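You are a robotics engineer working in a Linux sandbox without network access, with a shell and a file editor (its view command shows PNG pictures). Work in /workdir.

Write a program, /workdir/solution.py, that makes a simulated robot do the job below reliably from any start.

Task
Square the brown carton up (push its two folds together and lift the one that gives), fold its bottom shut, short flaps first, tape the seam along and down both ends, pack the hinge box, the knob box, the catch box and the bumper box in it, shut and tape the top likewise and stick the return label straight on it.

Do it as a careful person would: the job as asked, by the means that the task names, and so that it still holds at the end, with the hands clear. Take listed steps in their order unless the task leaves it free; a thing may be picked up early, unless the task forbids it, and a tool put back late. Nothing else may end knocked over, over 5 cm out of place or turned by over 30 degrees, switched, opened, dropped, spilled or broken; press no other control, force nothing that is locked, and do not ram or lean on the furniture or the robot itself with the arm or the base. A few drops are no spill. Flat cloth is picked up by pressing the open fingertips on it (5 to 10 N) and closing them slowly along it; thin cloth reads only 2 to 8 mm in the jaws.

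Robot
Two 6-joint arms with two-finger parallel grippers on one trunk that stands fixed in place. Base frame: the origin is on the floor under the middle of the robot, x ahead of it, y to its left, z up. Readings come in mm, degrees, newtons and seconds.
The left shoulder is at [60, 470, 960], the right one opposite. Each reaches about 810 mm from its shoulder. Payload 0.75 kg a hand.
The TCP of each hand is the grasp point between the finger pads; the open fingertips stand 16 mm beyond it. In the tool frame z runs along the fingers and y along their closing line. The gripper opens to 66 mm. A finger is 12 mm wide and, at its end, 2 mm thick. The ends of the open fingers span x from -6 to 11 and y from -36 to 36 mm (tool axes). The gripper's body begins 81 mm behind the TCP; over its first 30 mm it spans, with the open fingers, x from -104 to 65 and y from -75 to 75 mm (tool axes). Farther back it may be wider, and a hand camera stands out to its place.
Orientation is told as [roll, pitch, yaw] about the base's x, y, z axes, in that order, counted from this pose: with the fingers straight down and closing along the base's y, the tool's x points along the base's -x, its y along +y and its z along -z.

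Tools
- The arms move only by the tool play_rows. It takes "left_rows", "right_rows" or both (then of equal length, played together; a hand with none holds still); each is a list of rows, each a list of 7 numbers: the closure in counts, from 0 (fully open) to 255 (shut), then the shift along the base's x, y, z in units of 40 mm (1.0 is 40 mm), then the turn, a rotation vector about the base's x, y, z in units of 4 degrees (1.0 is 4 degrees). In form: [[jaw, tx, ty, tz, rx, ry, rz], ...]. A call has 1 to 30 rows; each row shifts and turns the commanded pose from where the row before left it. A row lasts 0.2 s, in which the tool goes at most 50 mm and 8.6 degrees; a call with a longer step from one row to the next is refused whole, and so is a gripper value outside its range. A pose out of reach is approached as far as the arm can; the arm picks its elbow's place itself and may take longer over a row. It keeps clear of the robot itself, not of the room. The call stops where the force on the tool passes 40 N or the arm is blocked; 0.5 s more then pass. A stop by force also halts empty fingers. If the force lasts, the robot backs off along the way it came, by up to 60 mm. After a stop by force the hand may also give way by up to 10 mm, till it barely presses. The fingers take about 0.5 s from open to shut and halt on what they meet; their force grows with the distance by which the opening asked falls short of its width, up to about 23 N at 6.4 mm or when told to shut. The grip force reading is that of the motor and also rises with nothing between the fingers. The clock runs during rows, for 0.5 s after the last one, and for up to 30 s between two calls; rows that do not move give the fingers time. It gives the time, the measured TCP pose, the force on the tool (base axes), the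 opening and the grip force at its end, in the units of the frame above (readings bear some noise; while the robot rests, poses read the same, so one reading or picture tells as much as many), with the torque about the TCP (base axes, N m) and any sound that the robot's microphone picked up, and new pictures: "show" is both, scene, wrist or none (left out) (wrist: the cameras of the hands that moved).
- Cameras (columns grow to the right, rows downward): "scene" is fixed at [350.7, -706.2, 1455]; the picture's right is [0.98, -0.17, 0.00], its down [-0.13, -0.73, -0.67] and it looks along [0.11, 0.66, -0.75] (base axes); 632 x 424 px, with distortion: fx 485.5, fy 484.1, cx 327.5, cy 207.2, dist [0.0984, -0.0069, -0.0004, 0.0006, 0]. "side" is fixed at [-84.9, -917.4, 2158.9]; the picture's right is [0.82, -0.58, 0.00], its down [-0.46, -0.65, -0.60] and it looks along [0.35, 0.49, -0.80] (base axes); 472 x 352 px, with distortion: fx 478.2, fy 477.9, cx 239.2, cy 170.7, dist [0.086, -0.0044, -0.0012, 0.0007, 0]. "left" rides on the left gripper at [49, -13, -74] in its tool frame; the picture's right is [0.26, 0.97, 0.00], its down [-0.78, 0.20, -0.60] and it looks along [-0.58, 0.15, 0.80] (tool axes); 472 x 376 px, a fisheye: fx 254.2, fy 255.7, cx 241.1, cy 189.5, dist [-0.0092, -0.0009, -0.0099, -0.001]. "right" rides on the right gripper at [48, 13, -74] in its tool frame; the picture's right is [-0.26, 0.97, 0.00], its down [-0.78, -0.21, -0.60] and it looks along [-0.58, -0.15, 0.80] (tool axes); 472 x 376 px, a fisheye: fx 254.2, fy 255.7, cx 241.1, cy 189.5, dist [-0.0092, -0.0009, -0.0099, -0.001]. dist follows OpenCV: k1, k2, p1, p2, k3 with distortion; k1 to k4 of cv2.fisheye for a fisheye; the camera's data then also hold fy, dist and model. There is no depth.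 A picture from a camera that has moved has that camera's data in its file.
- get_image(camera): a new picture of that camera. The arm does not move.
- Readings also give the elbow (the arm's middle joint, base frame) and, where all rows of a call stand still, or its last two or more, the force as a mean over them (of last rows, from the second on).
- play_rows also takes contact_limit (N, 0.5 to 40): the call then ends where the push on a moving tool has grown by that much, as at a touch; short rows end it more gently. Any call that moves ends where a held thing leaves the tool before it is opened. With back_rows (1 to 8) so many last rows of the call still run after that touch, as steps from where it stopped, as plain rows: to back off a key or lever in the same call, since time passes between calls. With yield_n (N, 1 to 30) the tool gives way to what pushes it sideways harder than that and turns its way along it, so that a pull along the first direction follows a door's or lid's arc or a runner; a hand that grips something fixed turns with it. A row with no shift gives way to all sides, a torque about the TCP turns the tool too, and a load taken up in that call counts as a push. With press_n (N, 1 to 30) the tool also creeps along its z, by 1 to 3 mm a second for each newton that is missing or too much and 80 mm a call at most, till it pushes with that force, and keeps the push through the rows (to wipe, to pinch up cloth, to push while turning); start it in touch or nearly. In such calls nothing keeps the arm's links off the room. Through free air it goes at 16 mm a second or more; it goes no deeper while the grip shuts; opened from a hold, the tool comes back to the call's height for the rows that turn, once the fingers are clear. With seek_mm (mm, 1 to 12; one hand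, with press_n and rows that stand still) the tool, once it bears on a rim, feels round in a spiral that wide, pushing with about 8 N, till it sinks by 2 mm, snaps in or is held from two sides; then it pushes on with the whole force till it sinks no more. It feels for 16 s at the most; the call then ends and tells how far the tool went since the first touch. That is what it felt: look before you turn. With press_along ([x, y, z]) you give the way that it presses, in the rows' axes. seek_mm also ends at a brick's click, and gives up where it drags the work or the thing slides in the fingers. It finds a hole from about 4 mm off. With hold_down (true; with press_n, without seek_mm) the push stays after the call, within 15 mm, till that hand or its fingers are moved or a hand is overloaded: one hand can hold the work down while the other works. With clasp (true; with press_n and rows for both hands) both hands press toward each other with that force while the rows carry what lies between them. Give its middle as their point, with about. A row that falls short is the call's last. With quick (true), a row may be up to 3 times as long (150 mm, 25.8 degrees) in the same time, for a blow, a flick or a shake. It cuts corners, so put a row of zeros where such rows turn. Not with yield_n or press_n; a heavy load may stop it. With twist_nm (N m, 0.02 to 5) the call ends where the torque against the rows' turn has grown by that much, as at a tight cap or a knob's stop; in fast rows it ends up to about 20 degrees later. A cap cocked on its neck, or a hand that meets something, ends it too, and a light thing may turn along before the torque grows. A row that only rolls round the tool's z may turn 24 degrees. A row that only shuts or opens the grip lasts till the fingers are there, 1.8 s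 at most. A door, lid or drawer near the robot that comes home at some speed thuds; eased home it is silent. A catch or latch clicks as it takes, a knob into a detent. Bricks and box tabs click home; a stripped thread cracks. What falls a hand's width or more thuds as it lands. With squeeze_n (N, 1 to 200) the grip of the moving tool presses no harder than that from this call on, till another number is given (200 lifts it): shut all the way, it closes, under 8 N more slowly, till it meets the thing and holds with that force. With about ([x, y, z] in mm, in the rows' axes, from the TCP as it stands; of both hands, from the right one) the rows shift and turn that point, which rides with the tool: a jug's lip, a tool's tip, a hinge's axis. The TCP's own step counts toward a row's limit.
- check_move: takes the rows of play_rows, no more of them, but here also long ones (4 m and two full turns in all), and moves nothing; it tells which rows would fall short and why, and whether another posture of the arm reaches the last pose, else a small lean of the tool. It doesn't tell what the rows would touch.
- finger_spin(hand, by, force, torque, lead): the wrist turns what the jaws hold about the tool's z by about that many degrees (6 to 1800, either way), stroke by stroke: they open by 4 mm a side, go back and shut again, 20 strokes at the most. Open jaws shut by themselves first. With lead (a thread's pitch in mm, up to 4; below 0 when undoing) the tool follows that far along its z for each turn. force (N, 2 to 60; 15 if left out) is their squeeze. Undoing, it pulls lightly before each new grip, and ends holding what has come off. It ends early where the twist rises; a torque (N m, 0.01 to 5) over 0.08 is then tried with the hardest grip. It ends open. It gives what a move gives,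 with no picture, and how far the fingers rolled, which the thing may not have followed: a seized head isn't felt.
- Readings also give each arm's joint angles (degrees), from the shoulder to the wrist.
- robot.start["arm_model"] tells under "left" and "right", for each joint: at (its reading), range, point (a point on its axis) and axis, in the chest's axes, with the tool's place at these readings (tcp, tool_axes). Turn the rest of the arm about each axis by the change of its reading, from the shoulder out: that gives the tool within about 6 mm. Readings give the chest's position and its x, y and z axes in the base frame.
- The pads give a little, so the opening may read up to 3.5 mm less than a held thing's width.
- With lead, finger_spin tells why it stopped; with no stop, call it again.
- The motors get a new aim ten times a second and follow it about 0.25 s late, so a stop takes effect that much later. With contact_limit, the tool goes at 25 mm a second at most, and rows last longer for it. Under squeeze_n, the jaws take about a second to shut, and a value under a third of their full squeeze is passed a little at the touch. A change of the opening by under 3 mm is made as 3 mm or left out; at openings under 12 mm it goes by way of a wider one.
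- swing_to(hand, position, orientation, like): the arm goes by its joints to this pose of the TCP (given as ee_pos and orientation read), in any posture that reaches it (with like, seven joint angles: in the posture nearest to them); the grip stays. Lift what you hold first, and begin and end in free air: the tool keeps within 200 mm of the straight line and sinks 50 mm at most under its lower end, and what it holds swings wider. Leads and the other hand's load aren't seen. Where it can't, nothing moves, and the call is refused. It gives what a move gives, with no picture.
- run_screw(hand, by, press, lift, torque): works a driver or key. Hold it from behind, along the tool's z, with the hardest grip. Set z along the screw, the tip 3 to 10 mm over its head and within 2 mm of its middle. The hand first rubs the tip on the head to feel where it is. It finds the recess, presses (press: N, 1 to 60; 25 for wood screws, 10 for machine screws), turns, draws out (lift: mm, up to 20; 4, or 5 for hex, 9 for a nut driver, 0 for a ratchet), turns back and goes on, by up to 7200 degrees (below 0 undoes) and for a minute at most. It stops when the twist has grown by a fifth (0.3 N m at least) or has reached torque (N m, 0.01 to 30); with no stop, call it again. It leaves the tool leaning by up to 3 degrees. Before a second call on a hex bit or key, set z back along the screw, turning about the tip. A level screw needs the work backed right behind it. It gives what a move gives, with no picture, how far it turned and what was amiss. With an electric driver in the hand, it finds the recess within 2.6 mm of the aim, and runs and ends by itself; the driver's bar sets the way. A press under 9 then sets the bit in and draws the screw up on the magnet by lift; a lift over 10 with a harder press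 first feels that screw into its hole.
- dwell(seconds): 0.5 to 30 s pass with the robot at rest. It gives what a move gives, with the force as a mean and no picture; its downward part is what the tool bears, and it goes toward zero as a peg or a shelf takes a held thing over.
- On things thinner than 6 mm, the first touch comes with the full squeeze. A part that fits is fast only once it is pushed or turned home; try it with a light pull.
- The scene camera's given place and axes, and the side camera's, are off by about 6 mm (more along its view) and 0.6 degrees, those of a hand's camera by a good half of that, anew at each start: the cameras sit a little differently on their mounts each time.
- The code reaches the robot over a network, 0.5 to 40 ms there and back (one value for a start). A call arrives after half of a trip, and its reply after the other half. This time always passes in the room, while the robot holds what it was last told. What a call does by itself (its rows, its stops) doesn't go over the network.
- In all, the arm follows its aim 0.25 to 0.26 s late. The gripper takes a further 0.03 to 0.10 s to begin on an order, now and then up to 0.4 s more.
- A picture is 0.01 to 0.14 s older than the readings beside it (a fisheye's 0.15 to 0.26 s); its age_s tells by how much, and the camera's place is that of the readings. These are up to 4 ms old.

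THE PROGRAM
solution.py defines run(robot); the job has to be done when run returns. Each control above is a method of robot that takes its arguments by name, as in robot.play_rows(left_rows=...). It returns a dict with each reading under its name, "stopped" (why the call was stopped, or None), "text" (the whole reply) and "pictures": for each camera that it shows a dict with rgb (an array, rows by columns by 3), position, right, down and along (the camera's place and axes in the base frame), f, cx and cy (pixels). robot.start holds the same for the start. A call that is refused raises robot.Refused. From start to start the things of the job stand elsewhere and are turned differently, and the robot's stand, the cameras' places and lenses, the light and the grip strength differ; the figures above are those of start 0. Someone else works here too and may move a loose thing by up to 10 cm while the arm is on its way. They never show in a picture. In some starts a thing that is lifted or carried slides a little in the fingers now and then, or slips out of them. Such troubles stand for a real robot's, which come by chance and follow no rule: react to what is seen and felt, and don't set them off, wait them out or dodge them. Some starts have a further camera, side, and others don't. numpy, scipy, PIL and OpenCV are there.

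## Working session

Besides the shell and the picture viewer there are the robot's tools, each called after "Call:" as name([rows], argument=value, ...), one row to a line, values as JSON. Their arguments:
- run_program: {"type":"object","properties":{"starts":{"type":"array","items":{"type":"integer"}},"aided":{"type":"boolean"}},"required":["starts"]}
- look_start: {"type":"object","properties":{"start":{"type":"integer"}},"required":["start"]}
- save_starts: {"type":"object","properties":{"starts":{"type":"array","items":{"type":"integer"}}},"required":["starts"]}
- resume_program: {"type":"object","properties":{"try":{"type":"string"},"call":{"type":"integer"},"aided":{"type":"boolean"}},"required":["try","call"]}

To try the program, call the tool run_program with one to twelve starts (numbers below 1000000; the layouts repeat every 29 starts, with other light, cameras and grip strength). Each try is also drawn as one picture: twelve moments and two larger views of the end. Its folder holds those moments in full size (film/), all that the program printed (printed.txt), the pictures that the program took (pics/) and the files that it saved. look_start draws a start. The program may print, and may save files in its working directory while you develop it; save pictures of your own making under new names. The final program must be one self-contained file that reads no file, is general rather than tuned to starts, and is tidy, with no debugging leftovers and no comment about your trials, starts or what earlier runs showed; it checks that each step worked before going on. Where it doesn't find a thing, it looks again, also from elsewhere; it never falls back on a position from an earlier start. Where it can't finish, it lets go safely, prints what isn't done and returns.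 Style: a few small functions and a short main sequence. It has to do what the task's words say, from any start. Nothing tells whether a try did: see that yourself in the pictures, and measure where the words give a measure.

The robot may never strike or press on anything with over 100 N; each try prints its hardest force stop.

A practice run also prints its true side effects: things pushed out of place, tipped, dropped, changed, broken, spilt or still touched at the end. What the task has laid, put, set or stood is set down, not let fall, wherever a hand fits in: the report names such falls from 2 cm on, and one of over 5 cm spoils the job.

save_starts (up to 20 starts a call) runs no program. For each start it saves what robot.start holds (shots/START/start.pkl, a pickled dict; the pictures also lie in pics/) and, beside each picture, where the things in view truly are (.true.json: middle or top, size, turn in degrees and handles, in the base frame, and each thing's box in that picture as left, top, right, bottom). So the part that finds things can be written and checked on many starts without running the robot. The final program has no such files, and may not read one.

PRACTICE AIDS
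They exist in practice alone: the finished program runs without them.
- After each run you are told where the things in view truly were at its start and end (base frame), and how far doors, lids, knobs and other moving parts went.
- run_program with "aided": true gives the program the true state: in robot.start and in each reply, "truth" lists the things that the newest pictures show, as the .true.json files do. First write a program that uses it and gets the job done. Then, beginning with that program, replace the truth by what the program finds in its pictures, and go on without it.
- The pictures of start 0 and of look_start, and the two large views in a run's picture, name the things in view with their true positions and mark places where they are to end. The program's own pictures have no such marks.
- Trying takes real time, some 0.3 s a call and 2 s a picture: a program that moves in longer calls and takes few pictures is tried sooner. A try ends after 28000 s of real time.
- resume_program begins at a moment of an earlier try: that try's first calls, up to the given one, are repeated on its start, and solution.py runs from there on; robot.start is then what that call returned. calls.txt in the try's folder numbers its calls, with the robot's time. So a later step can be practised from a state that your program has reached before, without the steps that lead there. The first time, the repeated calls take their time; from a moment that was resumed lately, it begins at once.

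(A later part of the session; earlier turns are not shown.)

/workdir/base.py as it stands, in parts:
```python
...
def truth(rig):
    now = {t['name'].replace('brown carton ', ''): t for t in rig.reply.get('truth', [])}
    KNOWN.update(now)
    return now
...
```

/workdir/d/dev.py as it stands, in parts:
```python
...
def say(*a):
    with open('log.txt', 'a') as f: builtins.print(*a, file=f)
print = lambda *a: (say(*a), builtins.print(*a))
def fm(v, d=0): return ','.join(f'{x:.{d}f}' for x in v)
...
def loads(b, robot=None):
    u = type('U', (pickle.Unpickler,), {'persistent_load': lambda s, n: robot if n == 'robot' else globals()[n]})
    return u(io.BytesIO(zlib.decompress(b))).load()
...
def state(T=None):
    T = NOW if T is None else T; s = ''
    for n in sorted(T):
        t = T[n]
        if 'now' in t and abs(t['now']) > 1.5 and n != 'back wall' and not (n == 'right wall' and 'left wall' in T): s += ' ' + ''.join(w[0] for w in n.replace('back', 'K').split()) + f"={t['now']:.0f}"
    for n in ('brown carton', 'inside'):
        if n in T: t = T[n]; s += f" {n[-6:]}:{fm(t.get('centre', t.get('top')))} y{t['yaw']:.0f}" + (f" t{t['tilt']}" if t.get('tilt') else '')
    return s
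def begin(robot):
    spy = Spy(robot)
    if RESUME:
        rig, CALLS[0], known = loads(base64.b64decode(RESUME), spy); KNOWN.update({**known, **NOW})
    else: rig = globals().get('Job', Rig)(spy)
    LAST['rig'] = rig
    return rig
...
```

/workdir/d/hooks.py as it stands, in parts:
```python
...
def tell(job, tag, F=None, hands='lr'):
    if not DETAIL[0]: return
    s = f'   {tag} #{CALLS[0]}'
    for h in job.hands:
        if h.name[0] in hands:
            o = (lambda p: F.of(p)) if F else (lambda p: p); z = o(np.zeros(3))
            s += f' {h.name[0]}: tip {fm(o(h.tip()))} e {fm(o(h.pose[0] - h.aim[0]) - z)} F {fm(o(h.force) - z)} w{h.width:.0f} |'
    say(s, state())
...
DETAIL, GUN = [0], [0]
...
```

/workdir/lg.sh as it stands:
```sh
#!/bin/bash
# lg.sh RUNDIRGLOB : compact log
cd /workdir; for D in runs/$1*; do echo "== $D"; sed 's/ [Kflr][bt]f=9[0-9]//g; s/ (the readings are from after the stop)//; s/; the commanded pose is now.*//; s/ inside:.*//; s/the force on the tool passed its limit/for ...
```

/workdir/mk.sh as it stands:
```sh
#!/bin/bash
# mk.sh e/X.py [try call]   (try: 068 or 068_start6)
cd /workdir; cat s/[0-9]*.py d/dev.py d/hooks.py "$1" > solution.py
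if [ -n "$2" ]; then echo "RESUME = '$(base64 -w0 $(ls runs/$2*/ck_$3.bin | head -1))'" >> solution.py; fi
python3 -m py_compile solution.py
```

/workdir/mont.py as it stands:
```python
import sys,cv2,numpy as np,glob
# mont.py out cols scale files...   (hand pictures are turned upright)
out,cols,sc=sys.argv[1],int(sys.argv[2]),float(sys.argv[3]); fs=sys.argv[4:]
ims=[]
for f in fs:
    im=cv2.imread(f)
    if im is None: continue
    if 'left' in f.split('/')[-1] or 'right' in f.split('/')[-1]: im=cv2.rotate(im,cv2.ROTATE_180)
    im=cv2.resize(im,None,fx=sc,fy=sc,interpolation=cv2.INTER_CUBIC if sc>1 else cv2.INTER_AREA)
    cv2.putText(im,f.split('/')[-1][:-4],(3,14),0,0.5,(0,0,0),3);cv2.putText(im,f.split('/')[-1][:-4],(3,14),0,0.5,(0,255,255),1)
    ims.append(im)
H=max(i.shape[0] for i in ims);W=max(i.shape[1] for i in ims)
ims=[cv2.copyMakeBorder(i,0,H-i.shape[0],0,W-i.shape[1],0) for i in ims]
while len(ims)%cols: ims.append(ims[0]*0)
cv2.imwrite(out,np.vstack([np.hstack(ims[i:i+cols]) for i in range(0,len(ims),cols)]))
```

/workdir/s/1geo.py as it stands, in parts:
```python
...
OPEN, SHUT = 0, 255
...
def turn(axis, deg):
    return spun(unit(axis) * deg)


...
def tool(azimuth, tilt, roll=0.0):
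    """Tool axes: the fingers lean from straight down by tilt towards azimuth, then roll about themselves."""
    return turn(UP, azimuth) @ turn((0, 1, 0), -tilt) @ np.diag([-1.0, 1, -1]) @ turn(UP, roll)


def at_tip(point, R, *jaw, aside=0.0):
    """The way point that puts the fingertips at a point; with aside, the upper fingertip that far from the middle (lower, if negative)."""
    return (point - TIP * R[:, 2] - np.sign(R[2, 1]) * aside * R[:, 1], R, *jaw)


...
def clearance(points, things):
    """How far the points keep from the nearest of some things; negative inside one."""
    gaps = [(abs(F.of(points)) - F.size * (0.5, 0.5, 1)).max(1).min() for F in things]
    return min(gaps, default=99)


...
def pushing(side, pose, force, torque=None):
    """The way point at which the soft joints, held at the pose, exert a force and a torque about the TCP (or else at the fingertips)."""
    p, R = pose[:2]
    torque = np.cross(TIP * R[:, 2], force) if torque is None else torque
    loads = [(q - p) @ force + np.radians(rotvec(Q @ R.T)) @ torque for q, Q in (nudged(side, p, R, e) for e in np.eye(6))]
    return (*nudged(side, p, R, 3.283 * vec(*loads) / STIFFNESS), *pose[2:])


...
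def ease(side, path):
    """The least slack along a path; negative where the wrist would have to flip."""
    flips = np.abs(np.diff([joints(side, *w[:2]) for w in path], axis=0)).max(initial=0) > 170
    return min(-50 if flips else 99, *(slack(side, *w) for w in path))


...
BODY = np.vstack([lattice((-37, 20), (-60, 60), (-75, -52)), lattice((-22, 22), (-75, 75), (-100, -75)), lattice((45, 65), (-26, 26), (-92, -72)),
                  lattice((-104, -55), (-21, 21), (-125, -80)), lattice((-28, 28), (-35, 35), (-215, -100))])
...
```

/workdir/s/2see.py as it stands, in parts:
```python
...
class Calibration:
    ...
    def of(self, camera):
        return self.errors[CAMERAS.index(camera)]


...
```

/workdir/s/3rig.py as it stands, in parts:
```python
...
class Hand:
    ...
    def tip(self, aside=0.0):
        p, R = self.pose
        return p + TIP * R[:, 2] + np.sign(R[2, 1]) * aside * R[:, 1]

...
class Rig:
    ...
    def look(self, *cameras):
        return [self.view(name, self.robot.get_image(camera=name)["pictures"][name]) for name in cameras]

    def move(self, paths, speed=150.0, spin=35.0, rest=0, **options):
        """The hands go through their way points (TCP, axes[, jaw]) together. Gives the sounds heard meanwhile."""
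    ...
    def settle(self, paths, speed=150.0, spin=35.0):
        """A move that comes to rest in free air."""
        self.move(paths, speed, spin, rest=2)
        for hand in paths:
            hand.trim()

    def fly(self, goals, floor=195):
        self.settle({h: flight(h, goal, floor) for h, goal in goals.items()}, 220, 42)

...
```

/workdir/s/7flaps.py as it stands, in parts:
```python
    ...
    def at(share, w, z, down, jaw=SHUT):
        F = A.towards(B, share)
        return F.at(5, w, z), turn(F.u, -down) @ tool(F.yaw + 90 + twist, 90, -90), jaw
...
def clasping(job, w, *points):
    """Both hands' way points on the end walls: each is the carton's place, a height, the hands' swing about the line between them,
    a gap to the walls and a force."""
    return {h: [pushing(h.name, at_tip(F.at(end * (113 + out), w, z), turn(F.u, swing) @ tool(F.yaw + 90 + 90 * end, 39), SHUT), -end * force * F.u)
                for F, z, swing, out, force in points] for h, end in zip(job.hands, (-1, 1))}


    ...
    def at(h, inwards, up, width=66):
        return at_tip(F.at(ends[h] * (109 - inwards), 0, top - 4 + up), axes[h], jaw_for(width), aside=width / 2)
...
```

```bash
cd /workdir; W=130 ./lg.sh 101_start2 | tail -52; ls runs/101_start2/ck_*; cat runs/101_start2/log.txt | grep -n '^== \|^\[step'
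```

```text
  #59 pick l catch True w43.0 ('in tool', '4,-8,10', 't', 0)
[carry catch] #63 t=129  lw=2 carton:403,-221,742 y-95
[make_room] #63 t=129  lw=2 carton:403,-221,742 y-95
[bring_round] #76 t=154  lw=2 carton:482,-143,742 y-109
[square] #90 t=194  lw=92 carton:498,-140,742 y-104
[stand_up] #108 t=222  lw=90 carton:320,-130,866 y-49 t90
[fold_short_flaps] #126 t=257  lw=88 carton:321,-130,866 y-49 t90
[fold_short_flaps] #139 t=290  lw=88 carton:321,-130,866 y-49 t90
  #146 !! hands (6, 4) slack (10, 'r', 6)
  #148 !! hands (10, 0) slack (12, 'r', 0)
[fold_long_flaps] #148 t=314  Kbf=53 fbf=53 ftf=2 lw=87 carton:319,-131,866 y-48 t90
   held 2.1,3.8,3.4,-0.2 0.91/114 186,-34,166
[take_gun] #164 t=344  Kbf=53 fbf=53 lw=87 carton:319,-131,866 y-48 t90
   held 0.3,-1.1,-1.0,-0.1 0.81/108 184,-34,169
   -126,-48,-12,6 rip rd -92,4,-28 #175 tr -124,8,-40 p-10 s1 y-2 h 187,-3,169 F -0,-4,-8 w24
   -126,-34,-12,8 rip rd -83,4,-9 #177 tr -125,2,-25 p-9 s-1 y-2 h 191,7,164 F -1,-5,-8 w25
   -126,-19,-12,8 rip rd -80,5,8 #179 tr -125,2,-10 p-8 s-1 y-2 h 192,11,162 F -0,-5,-9 w25
   -124,14,-5,0  rd -116,1,18 #181 tr -119,1,15 p-5 s-1 y0 h 189,-34,168 F -5,7,-2 w22
   -100,23,2  rd -102,1,27 #183 tr -106,-1,24 p4 s-1 y-1 h 190,-33,165 F -5,8,0 w22
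   -100,15,5,1,9 rip rd -98,-6,16 #185 tr -102,-9,14 p6 s-2 y-2 h 190,-34,164 F -3,5,6 w22
   -74,15,6,1,10 rip rd -69,-7,16 #187 tr -74,-10,14 p7 s-2 y-1 h 191,-33,164 F -3,5,6 w22
   90,15,10,1,10 ripriprip rd 101,-3,17 #191 tr 93,-7,13 p10 s-1 y1 h 193,-31,166 F -2,-3,2 w22
   144,-8,50  rd 143,1,3 #193 tr 135,-3,-0 p51 s-1 y-1 h 193,-34,165 F -5,-5,-6 w22
   138,-17,83  rd 136,1,-3 #195 tr 129,-2,-5 p83 s-1 y-0 h 191,-36,166 F -7,-6,-2 w22
   140,-29,83  rd 137,1,-11 #197 tr 129,-2,-14 p84 s-1 y-0 h 191,-37,166 F -5,-5,-2 w22
   141,-35,83  rd 138,1,-18 #199 tr 130,-4,-19 p84 s-1 y0 h 192,-35,165 F -7,-5,-2 w22
   126,-34,83,-7 rip rd 129,-3,-8 #201 tr 126,-2,-26 p83 s-3 y-3 h 185,-52,168 F 7,-2,-1 w22
   126,-60,83,-7,1 rip rd 128,-3,-36 #203 tr 125,-0,-54 p82 s-3 y-2 h 185,-53,169 F 2,-5,-1 w22
   142,-54,82  rd 141,2,-36 #205 tr 139,5,-54 p79 s-2 y-2 h 185,-52,170 F -7,-5,-2 w22
[lay_tape] #205 t=402  Ktf=2 lw=87 carton:321,-130,866 y-48 t90
  #206 leave_carton:4 {'heard': 'snap'}
[put_gun] #212 t=425  Ktf=2 lw=87 carton:321,-130,866 y-48 t90
   tape 45,39,37,34,56,70,67,67,68,64,56 | 88,87,90,89 | 18,18,18,19
  #221 !! hands (99, 0) slack (-5, 'l', 3)
  #221 STOP ['carry_carton:7', 'lay_down:3'] row 20 (right hand): force at 48 N; the command
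  FAILED lay_down a move was stopped: row 20 (right hand): force at 48 N
[lay_down] #221 t=441  lw=87 carton:332,-127,866 y-44 t90
Trying again: a move was stopped: row 20 (right hand): force at 48 N
  #222 !! hands (99, 0) slack (-2, 'l', 0)
  #224 !! hands (99, 0) slack (0, 'l', 0)
  #228 !! hands (99, 0) slack (-5, 'l', 3)
  #228 STOP ['carry_carton:7', 'lay_down:3'] row 20 (right hand): force at 54 N; the command
  FAILED lay_down a move was stopped: row 20 (right hand): force at 54 N
[lay_down] #228 t=462  lw=87 carton:339,-132,866 y-41 t90
Trying again: a move was stopped: row 20 (right hand): force at 54 N
  #229 !! hands (99, 0) slack (0, 'l', 0)
  #235 !! hands (99, 0) slack (-5, 'l', 3)
  #235 STOP ['carry_carton:7', 'lay_down:3'] row 20 (right hand): force at 47 N; the command
  FAILED lay_down a move was stopped: row 20 (right hand): force at 47 N
[lay_down] #235 t=482  lw=87 carton:339,-134,866 y-40 t90
  #236 !! hands (99, 0) slack (-1, 'l', 0)
Gave up because a move was stopped: row 20 (right hand): force at 47 N
runs/101_start2/ck_0.bin
runs/101_start2/ck_108.bin
runs/101_start2/ck_113.bin
runs/101_start2/ck_126.bin
runs/101_start2/ck_139.bin
runs/101_start2/ck_14.bin
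runs/101_start2/ck_148.bin
runs/101_start2/ck_164.bin
runs/101_start2/ck_205.bin
runs/101_start2/ck_212.bin
runs/101_start2/ck_217.bin
runs/101_start2/ck_221.bin
runs/101_start2/ck_228.bin
runs/101_start2/ck_235.bin
runs/101_start2/ck_25.bin
runs/101_start2/ck_35.bin
runs/101_start2/ck_45.bin
runs/101_start2/ck_53.bin
runs/101_start2/ck_63.bin
runs/101_start2/ck_76.bin
runs/101_start2/ck_90.bin
runs/101_start2/ck_95.bin
1:== 0 find the things
2:[step] #0 t=0  lw=2 inside:358,-217,818 y-95
4:== 1 clear the work place
5:[step] #14 t=16  lw=2 carton:403,-221,742 y-95 inside:358,-217,818 y-95
16:== 2 square the carton
17:[step] #63 t=129  lw=2 carton:403,-221,742 y-95 inside:358,-217,818 y-95
20:== 3 stand it bottom up
21:[step] #95 t=198  lw=92 carton:498,-140,742 y-104
23:== 4 shut and tape the bottom
24:[step] #113 t=226  lw=90 carton:320,-130,866 y-49 t90 inside:379,-80,911 y-49
52:== 5 turn it over
53:[step] #217 t=429  Kbf=90 fbf=90 lbf=98 lw=87 rbf=97 carton:321,-130,866 y-48 t90 inside:378,-78,911 y-48
```

```bash
cd /workdir; sed -n 965,1000p runs/087_start16/solution.py; cat tl.py
```

```text
    job.fly({hand: way[0]}, 175)
    job.move({hand: way[1]}, speed=80)
    job.move({hand: way[2]}, speed=40, rest=2)
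    tell(job, 'pinched', job.carton, 'r')
    job.move({hand: way[3:8]}, speed=110)
    job.move({hand: way[8:]}, speed=70)
    job.grip(hand, jaw_for(33))
    job.settle({hand: drawn_back(hand.aim, 55)})
    job.carton = job.spot


def lay_down(job):
    """Both hands lift the carton by the near upper corners of its end walls, so that it swings over, and lay it on its far wall."""
    F, ends = job.carton, dict(zip(job.hands, (-1, 1)))

    def at(h, z, out=0.0, force=5.0):
        end = ends[h]
        return pushing(h.name, at_tip(F.at(end * (113 + out), -45, z), tool(F.yaw + 90 + 60 * end, 40), SHUT), -end * force * F.u)
    both = lambda *points: {h: [at(h, *p) for p in points] for h in ends}
    job.fly({h: at(h, 200, 35, 0) for h in ends}, 200)
    job.settle(both((130, 20, 0)), 100)
    job.move(both((130, 0, 0), (130,)), speed=50, rest=1)
    tell(job, 'clasped', F)
    job.move(both((170,), (195,)), speed=60, rest=3)
    tell(job, 'lifted', F)
    job.move(both((122,)), speed=60)
    tell(job, 'laid', F)
    job.settle(both((122, 5, 0), (128, 25, 0), (210, 35, 0)), 80)
    job.carton = F.moved(0, -50, (227, 254, 157))


# ---------------------------------------------------------------- folding the flaps

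def fold_short_flaps(job, top, squeeze, seconds):
    """Each hand pushes a short flap over, and then squeezes it against its wall between the fingers till the crease has set."""
    F, ends = job.carton, dict(zip(job.hands, (-1, 1)))
import json,sys,glob
D=sorted(glob.glob('runs/'+sys.argv[1]+'*'))[-1]; a,b=int(sys.argv[2]),int(sys.argv[3]); hands=sys.argv[4] if len(sys.argv)>4 else 'lr'
f=lambda v:','.join('%.0f'%x for x in v)
for l in open(D+'/truth.jsonl'):
    r=json.loads(l)
    if a<=r['call']<=b:
        T={t['name'].replace('brown carton ',''):t for t in r['truth'] or []}; i=T.get('inside')
        print(r['call'],r['where'][0],r['cam'] or ''.join(r['hands']),r['heard'] or '',r.get('time_s',''),*[h[0]+':'+f(r[h+'_ee_pos'])+' F'+f(r[h+'_contact_force'])+' w%.0f'%r[h+'_gripper_width'] for h in ('left','right') if h[0] in hands and h+'_ee_pos' in r], i and ('in '+f(i['top'])+' y%.0f'%i['yaw']) or '')
```

```bash
cd /workdir; cat > e/ld.py <<'E'
def run(robot):
    job = begin(robot); DETAIL[0] = 1; F = job.carton; w = -45
    def snap(tag):
        job.look('scene', 'left', 'right'); tell(job, tag, F)
    job.fly({h: way[0] for h, way in clasping(job, w, (F, 200, 28, 45, 0)).items()}, 200)
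    job.settle(clasping(job, w, (F, 130, 28, 20, 0)), 100); snap('near')
    job.move(clasping(job, w, (F, 130, 28, 0, 0), (F, 130, 28, 0, 9)), speed=50, rest=1); snap('clasped')
    for z, sw in ((150, 22), (170, 15), (192, -20), (190, -20), (170, -20)):
        job.move(clasping(job, w, (F, z, sw, 0, 9)), speed=55, spin=20, rest=2); snap(f'z{z}')
E
./mk.sh e/ld.py 101_start2 217
```

```text
(no output)
```

Call:
resume_program(try="101_start2", call=217, aided=true)

```text
start 2: the program ran to its end; ended at 446 s after 29 calls; force stops 0; side effects: return carton front bottom is still touched; picture: runs/102_start2/film.png
truly, at the start (base frame, mm): hinge box middle [336.0, 65.0, 755.0], turned 13.0 degrees; brown carton inside top [358.0, -217.0, 818.0], turned -95.0 degrees; knob box middle [540.0, 119.0, 760.0], turned -12.0 degrees; catch box middle [494.0, -44.0, 754.0], turned 0.0 degrees; bumper box middle [374.0, -51.0, 752.0], turned -154.0 degrees; return label middle [647.0, 75.0, 815.0], turned -85.0 degrees; brown carton back top flap middle [477.0, -378.0, 751.0], turned to 0.0 degrees (shut 90.0, open 0.0); brown carton back wall middle [389.0, -370.0, 751.0], turned to 178.0 degrees (shut 90.0, open 0.0); brown carton back bottom flap middle [300.0, -362.0, 751.0], turned to 0.0 degrees (shut 90.0, open 0.0); brown carton front top flap middle [491.0, -229.0, 742.0], turned to 0.0 degrees (shut 90.0, open 0.0); brown carton left top flap middle [491.0, -194.0, 748.0], turned to 0.0 degrees (shut 90.0, open 0.0); brown carton left wall middle [406.0, -186.0, 748.0], turned to 2.0 degrees (shut 90.0, open 0.0); brown carton front bottom flap middle [314.0, -212.0, 742.0], turned to 0.0 degrees (shut 90.0, open 0.0); brown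 carton left bottom flap middle [321.0, -178.0, 748.0], turned to 0.0 degrees (shut 90.0, open 0.0); blue tape gun middle [533.0, -604.0, 769.0], turned 3.0 degrees; leaflet middle [719.0, -226.0, 873.0], turned -87.0 degrees
truly, at the end (base frame, mm): brown carton middle [326.0, -132.0, 866.0], turned -44.0 degrees; hinge box middle [309.0, 272.0, 755.0], turned -90.0 degrees; brown carton inside top [379.0, -77.0, 911.0], turned -44.0 degrees; knob box middle [398.0, 261.0, 760.0], turned -91.0 degrees; catch box middle [305.0, 180.0, 754.0], turned -91.0 degrees; bumper box middle [487.0, 250.0, 752.0], turned 89.0 degrees; return label middle [647.0, 75.0, 815.0], turned -85.0 degrees; brown carton left bottom flap middle [327.0, -29.0, 908.0], turned to 97.5 degrees (shut 90.0, open 0.0); brown carton right bottom flap middle [436.0, -129.0, 908.0], turned to 97.0 degrees (shut 90.0, open 0.0); brown carton left wall middle [301.0, -2.0, 866.0], turned to 87.4 degrees (shut 90.0, open 0.0); brown carton right wall middle [463.0, -156.0, 866.0], turned to 87.4 degrees (shut 90.0, open 0.0); brown carton front bottom flap middle [353.0, -105.0, 917.0], turned to 90.4 degrees (shut 90.0, open 0.0); brown carton back bottom flap middle [411.0, -53.0, 917.0], turned to 90.4 degrees (shut 90.0, open 0.0); brown carton left top flap middle [301.0, -2.0, 782.0], turned to 1.1 degrees (shut 90.0, open 0.0); brown carton right top flap middle [462.0, -156.0, 781.0], turned to -0.0 degrees (shut 90.0, open 0.0); brown carton back wall middle [437.0, -26.0, 866.0], turned to 92.6 degrees (shut 90.0, open 0.0)
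truly, parts that move: brown carton back top flap turns from 90 (shut) to 0 (open) degrees: 0 at the start, -4.2 to 2.3 on the way, 2.1 at the end; brown carton back wall turns from 90 (shut) to 0 (open) degrees: 178 at the start, 45 to 178 on the way, 92.6 at the end; brown carton back bottom flap turns from 90 (shut) to 0 (open) degrees: 0 at the start, -11 to 90.7 on the way, 90.4 at the end; brown carton front top flap turns from 90 (shut) to 0 (open) degrees: 0 at the start, -0.4 to 6 on the way, -0.2 at the end; brown carton left top flap turns from 90 (shut) to 0 (open) degrees: 0 at the start, 0 to 7.9 on the way, 1.1 at the end; brown carton left wall turns from 90 (shut) to 0 (open) degrees: 2 at the start, 2 to 135 on the way, 87.4 at the end; brown carton front bottom flap turns from 90 (shut) to 0 (open) degrees: 0 at the start, -2.3 to 90.7 on the way, 90.4 at the end; brown carton left bottom flap turns from 90 (shut) to 0 (open) degrees: 0 at the start, 0 to 160.5 on the way, 97.5 at the end
```

```bash
cd /workdir; W=220 ./lg.sh 102; python3 mont.py v/a.png 4 0.62 P/*scene.png; ls P | head -30
```

```text
== runs/102_start2
   near #222 l: tip -134,-47,130 e -1,-2,0 F -4,3,1 w0 | r: tip 133,-44,131 e 0,1,2 F 0,0,2 w0 |  lw=87 carton:321,-130,866 y-48 t90
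   clasped #226 l: tip -113,-48,132 e -10,-10,-5 F -16,3,0 w0 | r: tip 119,-47,130 e 34,-2,-0 F 12,1,-1 w0 |  lw=87 carton:326,-138,866 y-44 t90
   z150 #230 l: tip -112,-50,150 e -9,-12,-7 F -3,-6,-2 w0 | r: tip 119,-43,153 e 35,1,2 F 10,1,-3 w0 |  lw=87 carton:328,-138,866 y-43 t90
   z170 #234 l: tip -112,-48,171 e -8,-10,-6 F -2,-5,-2 w0 | r: tip 113,-43,175 e 30,1,2 F 6,-5,2 w0 |  lw=87 carton:328,-139,866 y-42 t90
   z192 #238 l: tip -103,-35,198 e -0,1,-3 F 6,-3,0 w0 | r: tip 84,-40,196 e 1,2,1 F -2,-8,-1 w0 |  lw=87 carton:326,-132,866 y-44 t90
   z190 #242 l: tip -103,-35,198 e -0,1,-1 F 1,-0,-0 w0 | r: tip 84,-42,193 e 1,0,-1 F -1,-5,-0 w0 |  lw=87 carton:326,-132,866 y-44 t90
   z170 #246 l: tip -101,-34,186 e 1,1,7 F -3,1,9 w0 | r: tip 84,-42,181 e 1,0,8 F 3,3,13 w0 |  lw=87 carton:326,-132,866 y-44 t90
254_side.json
254_side.png
258_scene.json
258_scene.png
259_left.json
259_left.png
260_right.json
260_right.png
262_scene.json
262_scene.png
263_left.json
263_left.png
264_right.json
264_right.png
266_scene.json
266_scene.png
267_left.json
267_left.png
268_right.json
268_right.png
270_scene.json
270_scene.png
271_left.json
271_left.png
272_right.json
272_right.png
274_scene.json
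274_scene.png
275_left.json
275_left.png
```

View /workdir/v/a.png

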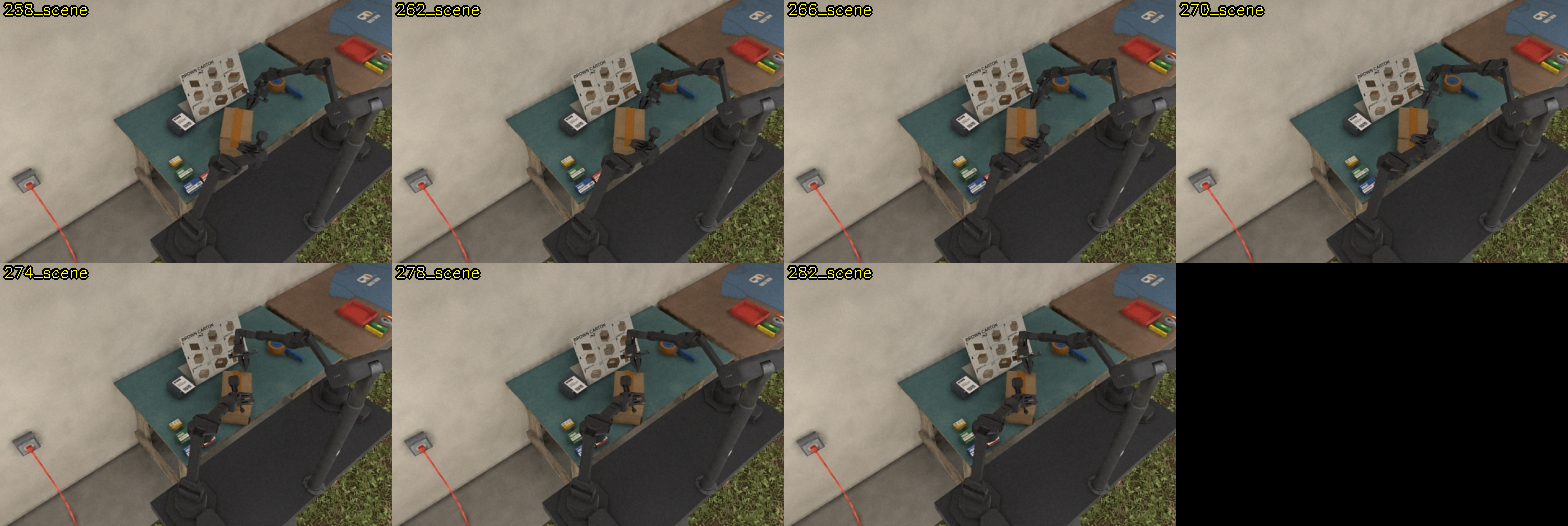

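```bash
cd /workdir; python3 mont.py v/a.png 4 0.8 P/259_left.png P/263_left.png P/267_left.png P/271_left.png P/260_right.png P/264_right.png P/268_right.png P/272_right.png; grep -B3 -A8 'lay_down' runs/087_start16/log.txt | cut -c1-220 | head -30; python3 - <<'E'
import json
for l in open('/workdir/runs/102_start2/truth.jsonl'):
    r=json.loads(l)
    if r['fn']=='play_rows': print(r['call'], r['left_joint angles'], r['right_joint angles'])
E
```

```text
   clasped #206 l: tip -112,-48,132 e -7,-10,-2 F -13,4,-0 w0 | r: tip 119,-46,130 e 20,-3,-0 F 9,2,-1 w0 |  Kbf=90 fbf=90 lbf=95 lw=88 rbf=95 carton:317,-183,868 y-43 t90 inside:370,-128,912 y-43
   lifted #207 l: tip -112,-50,194 e -7,-12,-5 F -5,-2,-5 w0 | r: tip 119,-44,195 e 20,-1,-0 F 6,0,-4 w0 |  Kbf=90 fbf=90 lbf=94 lw=88 rbf=94 carton:330,-169,967 y-43 t167 inside:372,-125,903 y-43
   laid #208 l: tip -113,-44,122 e -8,-6,-4 F -7,1,3 w0 | r: tip 118,-46,123 e 19,-2,1 F 8,2,2 w0 |  Kbf=90 fbf=90 lbf=94 ltf=2 lw=88 rbf=94 carton:336,-162,898 y-45 t178
[lay_down] #209 t=439  Kbf=90 fbf=90 lbf=93 lw=88 rbf=94 carton:338,-159,895 y-45 t180
  #214_3 lying  344,-158,-44 err 6,1,1 0.86/180 92
   pinched #218 r: tip 9,-94,177 e -1,4,6 F 1,1,0 w5 |  Kbf=90 fbf=90 ftf=-26 lw=88 rbf=94 carton:343,-153,895 y-45 t180
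[stand_up] #222 t=463  fbf=90 ftf=2 lw=88 rbf=92 carton:426,-18,792 y-51 t90 inside:366,-66,748 y-51
  #227_4 upright  373,-64,-49 err 5,5,1 0.96/232 1,103,-2,2,1
[turned] #227 t=467  Kbf=90 ftf=2 lbf=92 lw=88 rbf=92 carton:426,-18,792 y-51 t90
218 [85.6, 18.6, 0.0, 97.9, -51.2, 55.4, 57.9] [11.3, 21.3, 0.0, 94.0, 50.1, 73.3, -149.7]
219 [83.8, 28.5, 0.0, 97.1, -57.3, 48.7, 66.4] [14.2, 26.6, 0.0, 100.1, 54.5, 64.4, -158.0]
223 [82.3, 30.8, 0.0, 92.4, -56.2, 48.5, 63.2] [15.6, 25.1, 0.0, 103.1, 56.0, 62.2, -157.8]
227 [80.8, 27.0, 0.0, 93.9, -52.2, 44.5, 60.7] [16.5, 24.5, 0.0, 97.6, 50.3, 67.4, -146.9]
231 [78.5, 22.8, 0.0, 95.0, -45.4, 40.5, 57.1] [18.2, 24.7, 0.0, 91.0, 44.9, 74.5, -135.6]
235 [64.3, 14.5, 0.0, 103.9, 13.9, 16.2, 16.6] [25.5, 42.8, 0.0, 56.1, 35.5, 109.7, -99.4]
239 [64.1, 14.5, 0.0, 104.1, 15.1, 16.0, 15.2] [25.5, 43.3, 0.0, 56.0, 35.4, 110.1, -99.4]
243 [64.1, 15.7, 0.0, 105.3, 17.1, 12.7, 13.5] [25.4, 43.7, 0.0, 57.7, 35.5, 108.4, -100.6]
```

View /workdir/v/a.png

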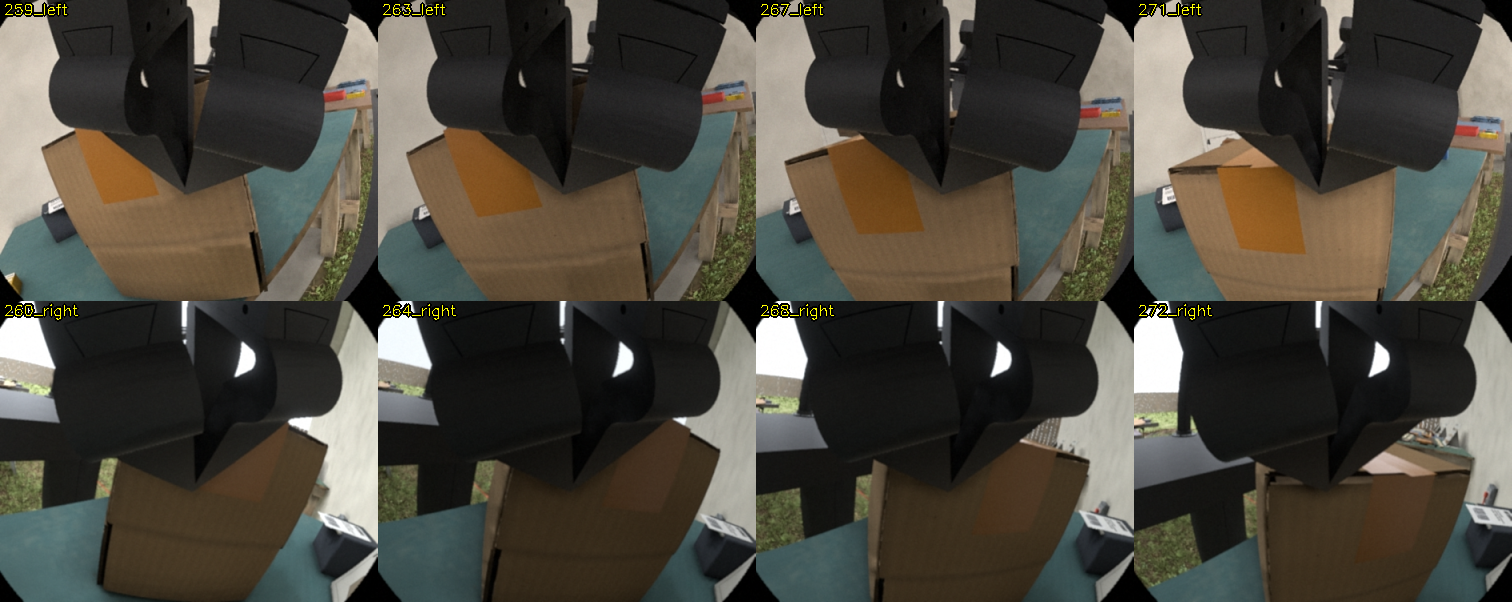

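```bash
cd /workdir; python3 - <<'E'
import json
for l in open('/workdir/runs/102_start2/truth.jsonl'):
    r=json.loads(l)
    if r['fn']=='play_rows': print(r['call'], r['left_contact_force'], r['left_ft_torque'], r['right_contact_force'], r['right_ft_torque'])
    if r['cam']=='scene':
        T={t['name'].replace('brown carton ',''):t for t in r['truth']}
        print('    ', [(n, T[n].get('centre'), T[n].get('foot_top_z'), T[n].get('tilt')) for n in ('brown carton','left wall','right wall') if n in T])
E
for s in 0 1 2 3; do grep -A6 'turn it over' runs/098_start$s/log.txt | cut -c1-160; done; for s in 0 1 2 3 4 5; do grep -A3 'turn it over' runs/101_start$s/log.txt | cut -c1-160; done; python3 mont.py v/a.png 4 0.8 $(ls runs/087_start16/pics/* | grep png | tail -8)
```

```text
218 [-0.5, -1.1, 2.7] [0.07, 0.04, 0.1] [-1.5, -0.2, 1.2] [-0.02, 0.01, -0.01]
219 [-0.5, 4.6, 1.3] [0.03, -0.02, 0.13] [0.4, 0.3, 1.6] [-0.01, 0.08, 0.09]
     [('brown carton', [321.0, -130.0, 866.0], [816.0, 917.0], 90), ('left wall', [305.0, 2.0, 866.0], None, None)]
223 [-8.7, 13.4, 0.4] [0.04, 0.16, 0.08] [9.1, -8.4, -1.0] [-0.16, -0.16, -0.1]
     [('brown carton', [326.0, -138.0, 866.0], [816.0, 917.0], 90), ('left wall', [302.0, -7.0, 866.0], None, None), ('right wall', [462.0, -163.0, 866.0], None, None)]
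227 [-6.0, -1.8, -2.0] [0.15, -0.01, 0.09] [7.3, -6.3, -2.9] [-0.04, -0.04, -0.13]
     [('brown carton', [328.0, -138.0, 866.0], [816.0, 917.0], 90), ('left wall', [300.0, -8.0, 866.0], None, None), ('right wall', [464.0, -160.0, 866.0], None, None)]
231 [-4.7, -2.0, -1.6] [0.14, 0.0, 0.09] [0.7, -7.7, 2.1] [-0.01, -0.16, -0.15]
     [('brown carton', [328.0, -139.0, 866.0], [816.0, 917.0], 90), ('left wall', [300.0, -9.0, 866.0], None, None), ('right wall', [465.0, -160.0, 866.0], None, None)]
235 [2.3, -6.3, 0.2] [0.09, 0.04, -0.02] [-7.0, -3.7, -0.7] [0.07, -0.07, -0.09]
     [('brown carton', [326.0, -132.0, 866.0], [816.0, 917.0], 90), ('left wall', [301.0, -2.0, 866.0], None, None), ('right wall', [463.0, -156.0, 866.0], None, None)]
239 [0.8, -1.3, -0.5] [-0.03, -0.03, 0.01] [-4.7, -2.5, -0.1] [0.07, -0.07, -0.08]
     [('brown carton', [326.0, -132.0, 866.0], [816.0, 917.0], 90), ('left wall', [301.0, -2.0, 866.0], None, None), ('right wall', [463.0, -156.0, 866.0], None, None)]
243 [-1.4, 3.0, 9.2] [0.12, 0.08, -0.06] [4.0, -0.1, 13.4] [-0.16, 0.13, 0.08]
     [('brown carton', [326.0, -132.0, 866.0], [816.0, 917.0], 90), ('left wall', [301.0, -2.0, 866.0], None, None), ('right wall', [463.0, -156.0, 866.0], None, None)]
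Gave up because a move was stopped: stopped in row 5 (right hand): the force on the tool passed its limit at 50 N (the readings are from after the stop); the co
Gave up because a move was stopped: out of reach. Not done: shut and tape the bottom, turn it over, pack the boxes, shut and tape the top, stick the label on.
== 5 turn it over
[step] #286 t=617  Kbf=90 fbf=90 lbf=97 lw=87 rbf=97 carton:317,-129,866 y-49 t90 inside:376,-79,911 y-49
  #290 STOP ['carry_carton:7', 'lay_down:3'] stopped in row 15 (right hand): the force on the tool passed its limit at 41 N (the readings are from after the sto
  FAILED lay_down a move was stopped: stopped in row 15 (right hand): the force on the tool passed its limit at 41 N (the readings are from after the stop); the
[lay_down] #290 t=628  Kbf=90 fbf=90 lbf=97 lw=87 rbf=97 carton:336,-138,866 y-40 t90 inside:385,-79,911 y-40
Trying again: a move was stopped: stopped in row 15 (right hand): the force on the tool passed its limit at 41 N (the readings are from after the stop); the com
  #297 STOP ['carry_carton:7', 'lay_down:3'] stopped in row 15 (right hand): the force on the tool passed its limit at 41 N (the readings are from after the sto
--
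Gave up because a move was stopped: stopped in row 16 (right hand): the force on the tool passed its limit at 41 N (the readings are from after the stop); the c
Gave up because not all things were found on the table. Not done: find the things, clear the work place, square the carton, stand it bottom up, shut and tape th
Gave up because the tape does not stick. Not done: shut and tape the bottom, turn it over, pack the boxes, shut and tape the top, stick the label on.
== 5 turn it over
[step] #214 t=396  Kbf=90 fbf=90 lbf=98 lw=87 rbf=96 carton:307,-125,866 y-49 t90 inside:365,-75,911 y-49
  #218 !! hands (99, 0) slack (-4, 'l', 3)
  #218 STOP ['carry_carton:7', 'lay_down:3'] stopped in row 20 (right hand): the force on the tool passed its limit at 49 N (the readings are from after the sto
--
Gave up because a move was stopped: stopped in row 20 (right hand): the force on the tool passed its limit at 46 N (the readings are from after the stop); the c
== 5 turn it over
[step] #217 t=429  Kbf=90 fbf=90 lbf=98 lw=87 rbf=97 carton:321,-130,866 y-48 t90 inside:378,-78,911 y-48
  #221 !! hands (99, 0) slack (-5, 'l', 3)
  #221 STOP ['carry_carton:7', 'lay_down:3'] stopped in row 20 (right hand): the force on the tool passed its limit at 48 N (the readings are from after the sto
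--
Gave up because a move was stopped: stopped in row 20 (right hand): the force on the tool passed its limit at 47 N (the readings are from after the stop); the c
Gave up because the tape broke. Not done: shut and tape the bottom, turn it over, pack the boxes, shut and tape the top, stick the label on.
== 5 turn it over
[step] #335 t=662  Kbf=91 fbf=91 lbf=96 lw=89 rbf=100 carton:326,-125,866 y-48 t90 inside:383,-75,911 y-48
  #339 !! hands (99, 0) slack (-5, 'l', 3)
  #339 STOP ['carry_carton:7', 'lay_down:3'] stopped in row 20 (right hand): the force on the tool passed its limit at 50 N (the readings are from after the sto
--
Gave up because a move was stopped: stopped in row 21 (right hand): the force on the tool passed its limit at 47 N (the readings are from after the stop); the c
Gave up because the tape does not follow the seam. Not done: shut and tape the bottom, turn it over, pack the boxes, shut and tape the top, stick the label on.
```

```bash
cd /workdir; cat > e/ld.py <<'E'
def run(robot):
    job = begin(robot); DETAIL[0] = 1; F = job.carton; w = -45
    def cl(az, tilt, swing, roll, *pts):
        return {h: [pushing(h.name, at_tip(F.at(end * (113 + out), w, z), turn(F.u, swing) @ tool(F.yaw + 90 + az * end, tilt, roll * end), SHUT), -end * force * F.u) for z, out, force in pts] for h, end in zip(job.hands, (-1, 1))}
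    def snap(tag):
        job.look('scene'); tell(job, tag, F)
    first = True
    for az, tilt, swing, roll, f in ((60, 40, 0, 0, 5), (90, 39, 0, 0, 5), (90, 50, 0, 0, 5), (90, 39, 28, 0, 5), (90, 39, 28, 20, 5), (60, 40, 0, 0, 9), (75, 50, 0, 0, 5)):
        c = lambda *p: cl(az, tilt, swing, roll, *p); say(az, tilt, swing, roll, f)
        if first: job.fly({h: way[0] for h, way in c((200, 45, 0)).items()}, 200); first = False
        job.settle(c((130, 25, 0)), 100)
        job.move(c((130, 0, 0), (130, 0, f)), speed=50, rest=1)
        job.move(c((150, 0, f)), speed=55, rest=2); snap('up')
        job.move(c((130, 0, f)), speed=55, rest=1)
        job.settle(c((130, 5, 0), (130, 25, 0)), 80)
E
./mk.sh e/ld.py 101_start2 217
```

```text
(no output)
```

Call:
resume_program(try="101_start2", call=217, aided=true)

```text
start 2: the program ran to its end; ended at 489 s after 43 calls; force stops 0; side effects: none; picture: runs/103_start2/film.png
truly, at the start (base frame, mm): hinge box middle [336.0, 65.0, 755.0], turned 13.0 degrees; brown carton inside top [358.0, -217.0, 818.0], turned -95.0 degrees; knob box middle [540.0, 119.0, 760.0], turned -12.0 degrees; catch box middle [494.0, -44.0, 754.0], turned 0.0 degrees; bumper box middle [374.0, -51.0, 752.0], turned -154.0 degrees; return label middle [647.0, 75.0, 815.0], turned -85.0 degrees; brown carton back top flap middle [477.0, -378.0, 751.0], turned to 0.0 degrees (shut 90.0, open 0.0); brown carton back wall middle [389.0, -370.0, 751.0], turned to 178.0 degrees (shut 90.0, open 0.0); brown carton back bottom flap middle [300.0, -362.0, 751.0], turned to 0.0 degrees (shut 90.0, open 0.0); brown carton front top flap middle [491.0, -229.0, 742.0], turned to 0.0 degrees (shut 90.0, open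 0.0); brown carton left top flap middle [491.0, -194.0, 748.0], turned to 0.0 degrees (shut 90.0, open 0.0); brown carton left wall middle [406.0, -186.0, 748.0], turned to 2.0 degrees (shut 90.0, open 0.0); brown carton front bottom flap middle [314.0, -212.0, 742.0], turned to 0.0 degrees (shut 90.0, open 0.0); brown carton left bottom flap middle [321.0, -178.0, 748.0], turned to 0.0 degrees (shut 90.0, open 0.0); blue tape gun middle [533.0, -604.0, 769.0], turned 3.0 degrees; leaflet middle [719.0, -226.0, 873.0], turned -87.0 degrees
truly, at the end (base frame, mm): brown carton middle [322.0, -140.0, 866.0], turned -44.0 degrees; hinge box middle [309.0, 272.0, 755.0], turned -90.0 degrees; brown carton inside top [375.0, -84.0, 911.0], turned -44.0 degrees; knob box middle [398.0, 261.0, 760.0], turned -91.0 degrees; catch box middle [305.0, 180.0, 754.0], turned -91.0 degrees; bumper box middle [487.0, 250.0, 752.0], turned 89.0 degrees; return label middle [647.0, 75.0, 815.0], turned -85.0 degrees; brown carton left wall middle [297.0, -9.0, 866.0], turned to 87.4 degrees (shut 90.0, open 0.0); brown carton right wall middle [458.0, -164.0, 866.0], turned to 87.4 degrees (shut 90.0, open 0.0); brown carton left bottom flap middle [323.0, -37.0, 908.0], turned to 97.5 degrees (shut 90.0, open 0.0); brown carton left top flap middle [297.0, -10.0, 782.0], turned to 1.1 degrees (shut 90.0, open 0.0); brown carton right top flap middle [458.0, -164.0, 782.0], turned to -0.0 degrees (shut 90.0, open 0.0); brown carton front bottom flap middle [348.0, -112.0, 917.0], turned to 90.3 degrees (shut 90.0, open 0.0); brown carton back bottom flap middle [406.0, -61.0, 917.0], turned to 90.3 degrees (shut 90.0, open 0.0); brown carton front top flap middle [322.0, -140.0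, 778.0], turned to -0.1 degrees (shut 90.0, open 0.0); brown carton back wall middle [433.0, -33.0, 866.0], turned to 92.6 degrees (shut 90.0, open 0.0)
truly, parts that move: brown carton back top flap turns from 90 (shut) to 0 (open) degrees: 0 at the start, 0 to 0 on the way, 0 at the end; brown carton back wall turns from 90 (shut) to 0 (open) degrees: 178 at the start, 92.6 to 178 on the way, 92.6 at the end; brown carton back bottom flap turns from 90 (shut) to 0 (open) degrees: 0 at the start, 0 to 90.5 on the way, 90.3 at the end; brown carton front top flap turns from 90 (shut) to 0 (open) degrees: 0 at the start, -0.2 to 0 on the way, -0.1 at the end; brown carton left top flap turns from 90 (shut) to 0 (open) degrees: 0 at the start, 0 to 1.1 on the way, 1.1 at the end; brown carton left wall turns from 90 (shut) to 0 (open) degrees: 2 at the start, 2 to 87.4 on the way, 87.4 at the end; brown carton front bottom flap turns from 90 (shut) to 0 (open) degrees: 0 at the start, 0 to 90.4 on the way, 90.3 at the end; brown carton left bottom flap turns from 90 (shut) to 0 (open) degrees: 0 at the start, 0 to 97.7 on the way, 97.5 at the end
```

```bash
cd /workdir; W=220 ./lg.sh 103
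```

```text
== runs/103_start2
60 40 0 0 5
   up #222 l: tip -112,-48,149 e -5,-7,-5 F -5,-0,-4 w0 | r: tip 120,-45,151 e 23,0,-0 F 7,2,-3 w0 |  lw=87 carton:326,-138,891 y-46 t99
90 39 0 0 5
   up #228 l: tip -113,-48,150 e -5,-7,-4 F -6,0,-2 w0 | r: tip 118,-46,149 e 22,-2,-2 F 7,1,-3 w0 |  lw=87 carton:326,-138,866 y-44 t90
90 50 0 0 5
   up #234 l: tip -114,-48,149 e -5,-7,-4 F -4,-1,-4 w0 | r: tip 118,-44,151 e 20,-1,-0 F 7,0,-3 w0 |  lw=87 carton:325,-138,866 y-44 t90
90 39 28 0 5
   up #240 l: tip -114,-46,146 e -6,-5,-7 F -6,0,-4 w0 | r: tip 118,-43,152 e 20,2,1 F 8,2,-5 w0 |  lw=87 carton:325,-138,866 y-44 t90
90 39 28 20 5
   up #246 l: tip -111,-53,152 e -4,-12,-2 F -6,-1,-3 w0 | r: tip 120,-48,152 e 23,-3,2 F 8,2,-4 w0 |  lw=87 carton:326,-141,866 y-43 t90
60 40 0 0 9
   up #252 l: tip -113,-47,149 e -10,-10,-8 F -10,-1,-5 w0 | r: tip 119,-46,150 e 34,-1,-1 F 11,2,-3 w0 |  lw=87 carton:324,-141,893 y-43 t101
75 50 0 0 5
   up #258 l: tip -113,-49,149 e -4,-8,-4 F -6,-0,-4 w0 | r: tip 119,-44,151 e 21,-0,-0 F 7,1,-3 w0 |  lw=87 carton:324,-141,866 y-43 t90
```

```bash
cd /workdir; cat > e/ld.py <<'E'
def run(robot):
    job = begin(robot); DETAIL[0] = 1; F = job.carton; w = -45
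    def cl(az, tilt, swing, roll, *pts):
        return {h: [pushing(h.name, at_tip(F.at(end * (113 + out), w, z), turn(F.u, swing) @ tool(F.yaw + 90 + az * end, tilt, roll * end), SHUT), -end * force * F.u) for z, out, force in pts] for h, end in zip(job.hands, (-1, 1))}
    for az, tilt, swing, roll, f in ((45, 40, 0, 0, 5), (45, 55, 0, 0, 5), (60, 30, 0, 0, 5), (60, 50, 0, 0, 5), (70, 35, 0, 0, 5), (90, 28, 0, 0, 5), (90, 39, 0, 40, 5), (90, 39, 0, -40, 5), (90, 39, 0, -70, 5), (60, 40, 0, -30, 5), (60, 40, 0, 30, 5), (90, 65, 0, 0, 5), (60, 40, -20, 0, 5)):
        c = lambda *p: cl(az, tilt, swing, roll, *p)
        way = c((130, 0, 0), (150, 0, f), (130, 25, 0)); R = way[job.right][0][1]
        sl = [int(ease(h.name, way[h])) for h in way]; clear = clearance(way[job.right][0][0] + BODY @ R.T, [F])
        say(az, tilt, swing, roll, f, 'n', fm(-F.u @ R, 2), 'slack', sl, 'clear %.0f' % clear)
        if min(sl) < -3 or clear < 3: continue
        job.fly({h: way[0] for h, way in c((200, 45, 0)).items()}, 200)
        job.settle(c((130, 25, 0)), 100)
        job.move(c((130, 0, 0), (130, 0, f)), speed=50, rest=1)
        job.move(c((146, 0, f)), speed=55, rest=2); job.look('scene'); say('     ', fm(F.of(job.left.tip())), fm(F.of(job.right.tip())), state())
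        job.move(c((130, 0, f)), speed=55, rest=1)
        job.settle(c((130, 5, 0), (130, 25, 0), (200, 45, 0)), 80)
E
./mk.sh e/ld.py 101_start2 217
```

```text
(no output)
```

Call:
resume_program(try="101_start2", call=217, aided=true)

```text
start 2: the program ran to its end; ended at 587 s after 86 calls; force stops 0; side effects: none; picture: runs/104_start2/film.png
truly, at the start (base frame, mm): hinge box middle [336.0, 65.0, 755.0], turned 13.0 degrees; brown carton inside top [358.0, -217.0, 818.0], turned -95.0 degrees; knob box middle [540.0, 119.0, 760.0], turned -12.0 degrees; catch box middle [494.0, -44.0, 754.0], turned 0.0 degrees; bumper box middle [374.0, -51.0, 752.0], turned -154.0 degrees; return label middle [647.0, 75.0, 815.0], turned -85.0 degrees; brown carton back top flap middle [477.0, -378.0, 751.0], turned to 0.0 degrees (shut 90.0, open 0.0); brown carton back wall middle [389.0, -370.0, 751.0], turned to 178.0 degrees (shut 90.0, open 0.0); brown carton back bottom flap middle [300.0, -362.0, 751.0], turned to 0.0 degrees (shut 90.0, open 0.0); brown carton front top flap middle [491.0, -229.0, 742.0], turned to 0.0 degrees (shut 90.0, open 0.0); brown carton left top flap middle [491.0, -194.0, 748.0], turned to 0.0 degrees (shut 90.0, open 0.0); brown carton left wall middle [406.0, -186.0, 748.0], turned to 2.0 degrees (shut 90.0, open 0.0); brown carton front bottom flap middle [314.0, -212.0, 742.0], turned to 0.0 degrees (shut 90.0, open 0.0); brown carton left bottom flap middle [321.0, -178.0, 748.0], turned to 0.0 degrees (shut 90.0, open 0.0); blue tape gun middle [533.0, -604.0, 769.0], turned 3.0 degrees; leaflet middle [719.0, -226.0, 873.0], turned -87.0 degrees
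truly, at the end (base frame, mm): brown carton middle [321.0, -142.0, 866.0], turned -42.0 degrees; hinge box middle [309.0, 272.0, 755.0], turned -90.0 degrees; brown carton inside top [372.0, -85.0, 911.0], turned -42.0 degrees; knob box middle [398.0, 261.0, 760.0], turned -91.0 degrees; catch box middle [305.0, 180.0, 754.0], turned -91.0 degrees; bumper box middle [487.0, 250.0, 752.0], turned 89.0 degrees; return label middle [647.0, 75.0, 815.0], turned -85.0 degrees; brown carton left wall middle [291.0, -13.0, 866.0], turned to 87.4 degrees (shut 90.0, open 0.0); brown carton left bottom flap middle [318.0, -39.0, 908.0], turned to 97.3 degrees (shut 90.0, open 0.0); brown carton right bottom flap middle [430.0, -136.0, 909.0], turned to 96.8 degrees (shut 90.0, open 0.0); brown carton right wall middle [458.0, -162.0, 866.0], turned to 87.4 degrees (shut 90.0, open 0.0); brown carton front bottom flap middle [346.0, -114.0, 917.0], turned to 90.2 degrees (shut 90.0, open 0.0); brown carton left top flap middle [292.0, -13.0, 782.0], turned to 1.1 degrees (shut 90.0, open 0.0); brown carton back bottom flap middle [403.0, -61.0, 917.0], turned to 90.1 degrees (shut 90.0, open 0.0); brown carton right top flap middle [457.0, -162.0, 782.0], turned to -0.0 degrees (shut 90.0, open 0.0); brown carton back wall middle [428.0, -32.0, 866.0], turned to 92.6 degrees (shut 90.0, open 0.0)
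truly, parts that move: brown carton back top flap turns from 90 (shut) to 0 (open) degrees: 0 at the start, 0 to 0 on the way, 0 at the end; brown carton back wall turns from 90 (shut) to 0 (open) degrees: 178 at the start, 92.6 to 178 on the way, 92.6 at the end; brown carton back bottom flap turns from 90 (shut) to 0 (open) degrees: 0 at the start, 0 to 90.5 on the way, 90.1 at the end; brown carton front top flap turns from 90 (shut) to 0 (open) degrees: 0 at the start, -0.2 to 0 on the way, 0 at the end; brown carton left top flap turns from 90 (shut) to 0 (open) degrees: 0 at the start, 0 to 1.1 on the way, 1.1 at the end; brown carton left wall turns from 90 (shut) to 0 (open) degrees: 2 at the start, 2 to 87.4 on the way, 87.4 at the end; brown carton front bottom flap turns from 90 (shut) to 0 (open) degrees: 0 at the start, 0 to 90.4 on the way, 90.2 at the end; brown carton left bottom flap turns from 90 (shut) to 0 (open) degrees: 0 at the start, 0 to 97.7 on the way, 97.3 at the end
```

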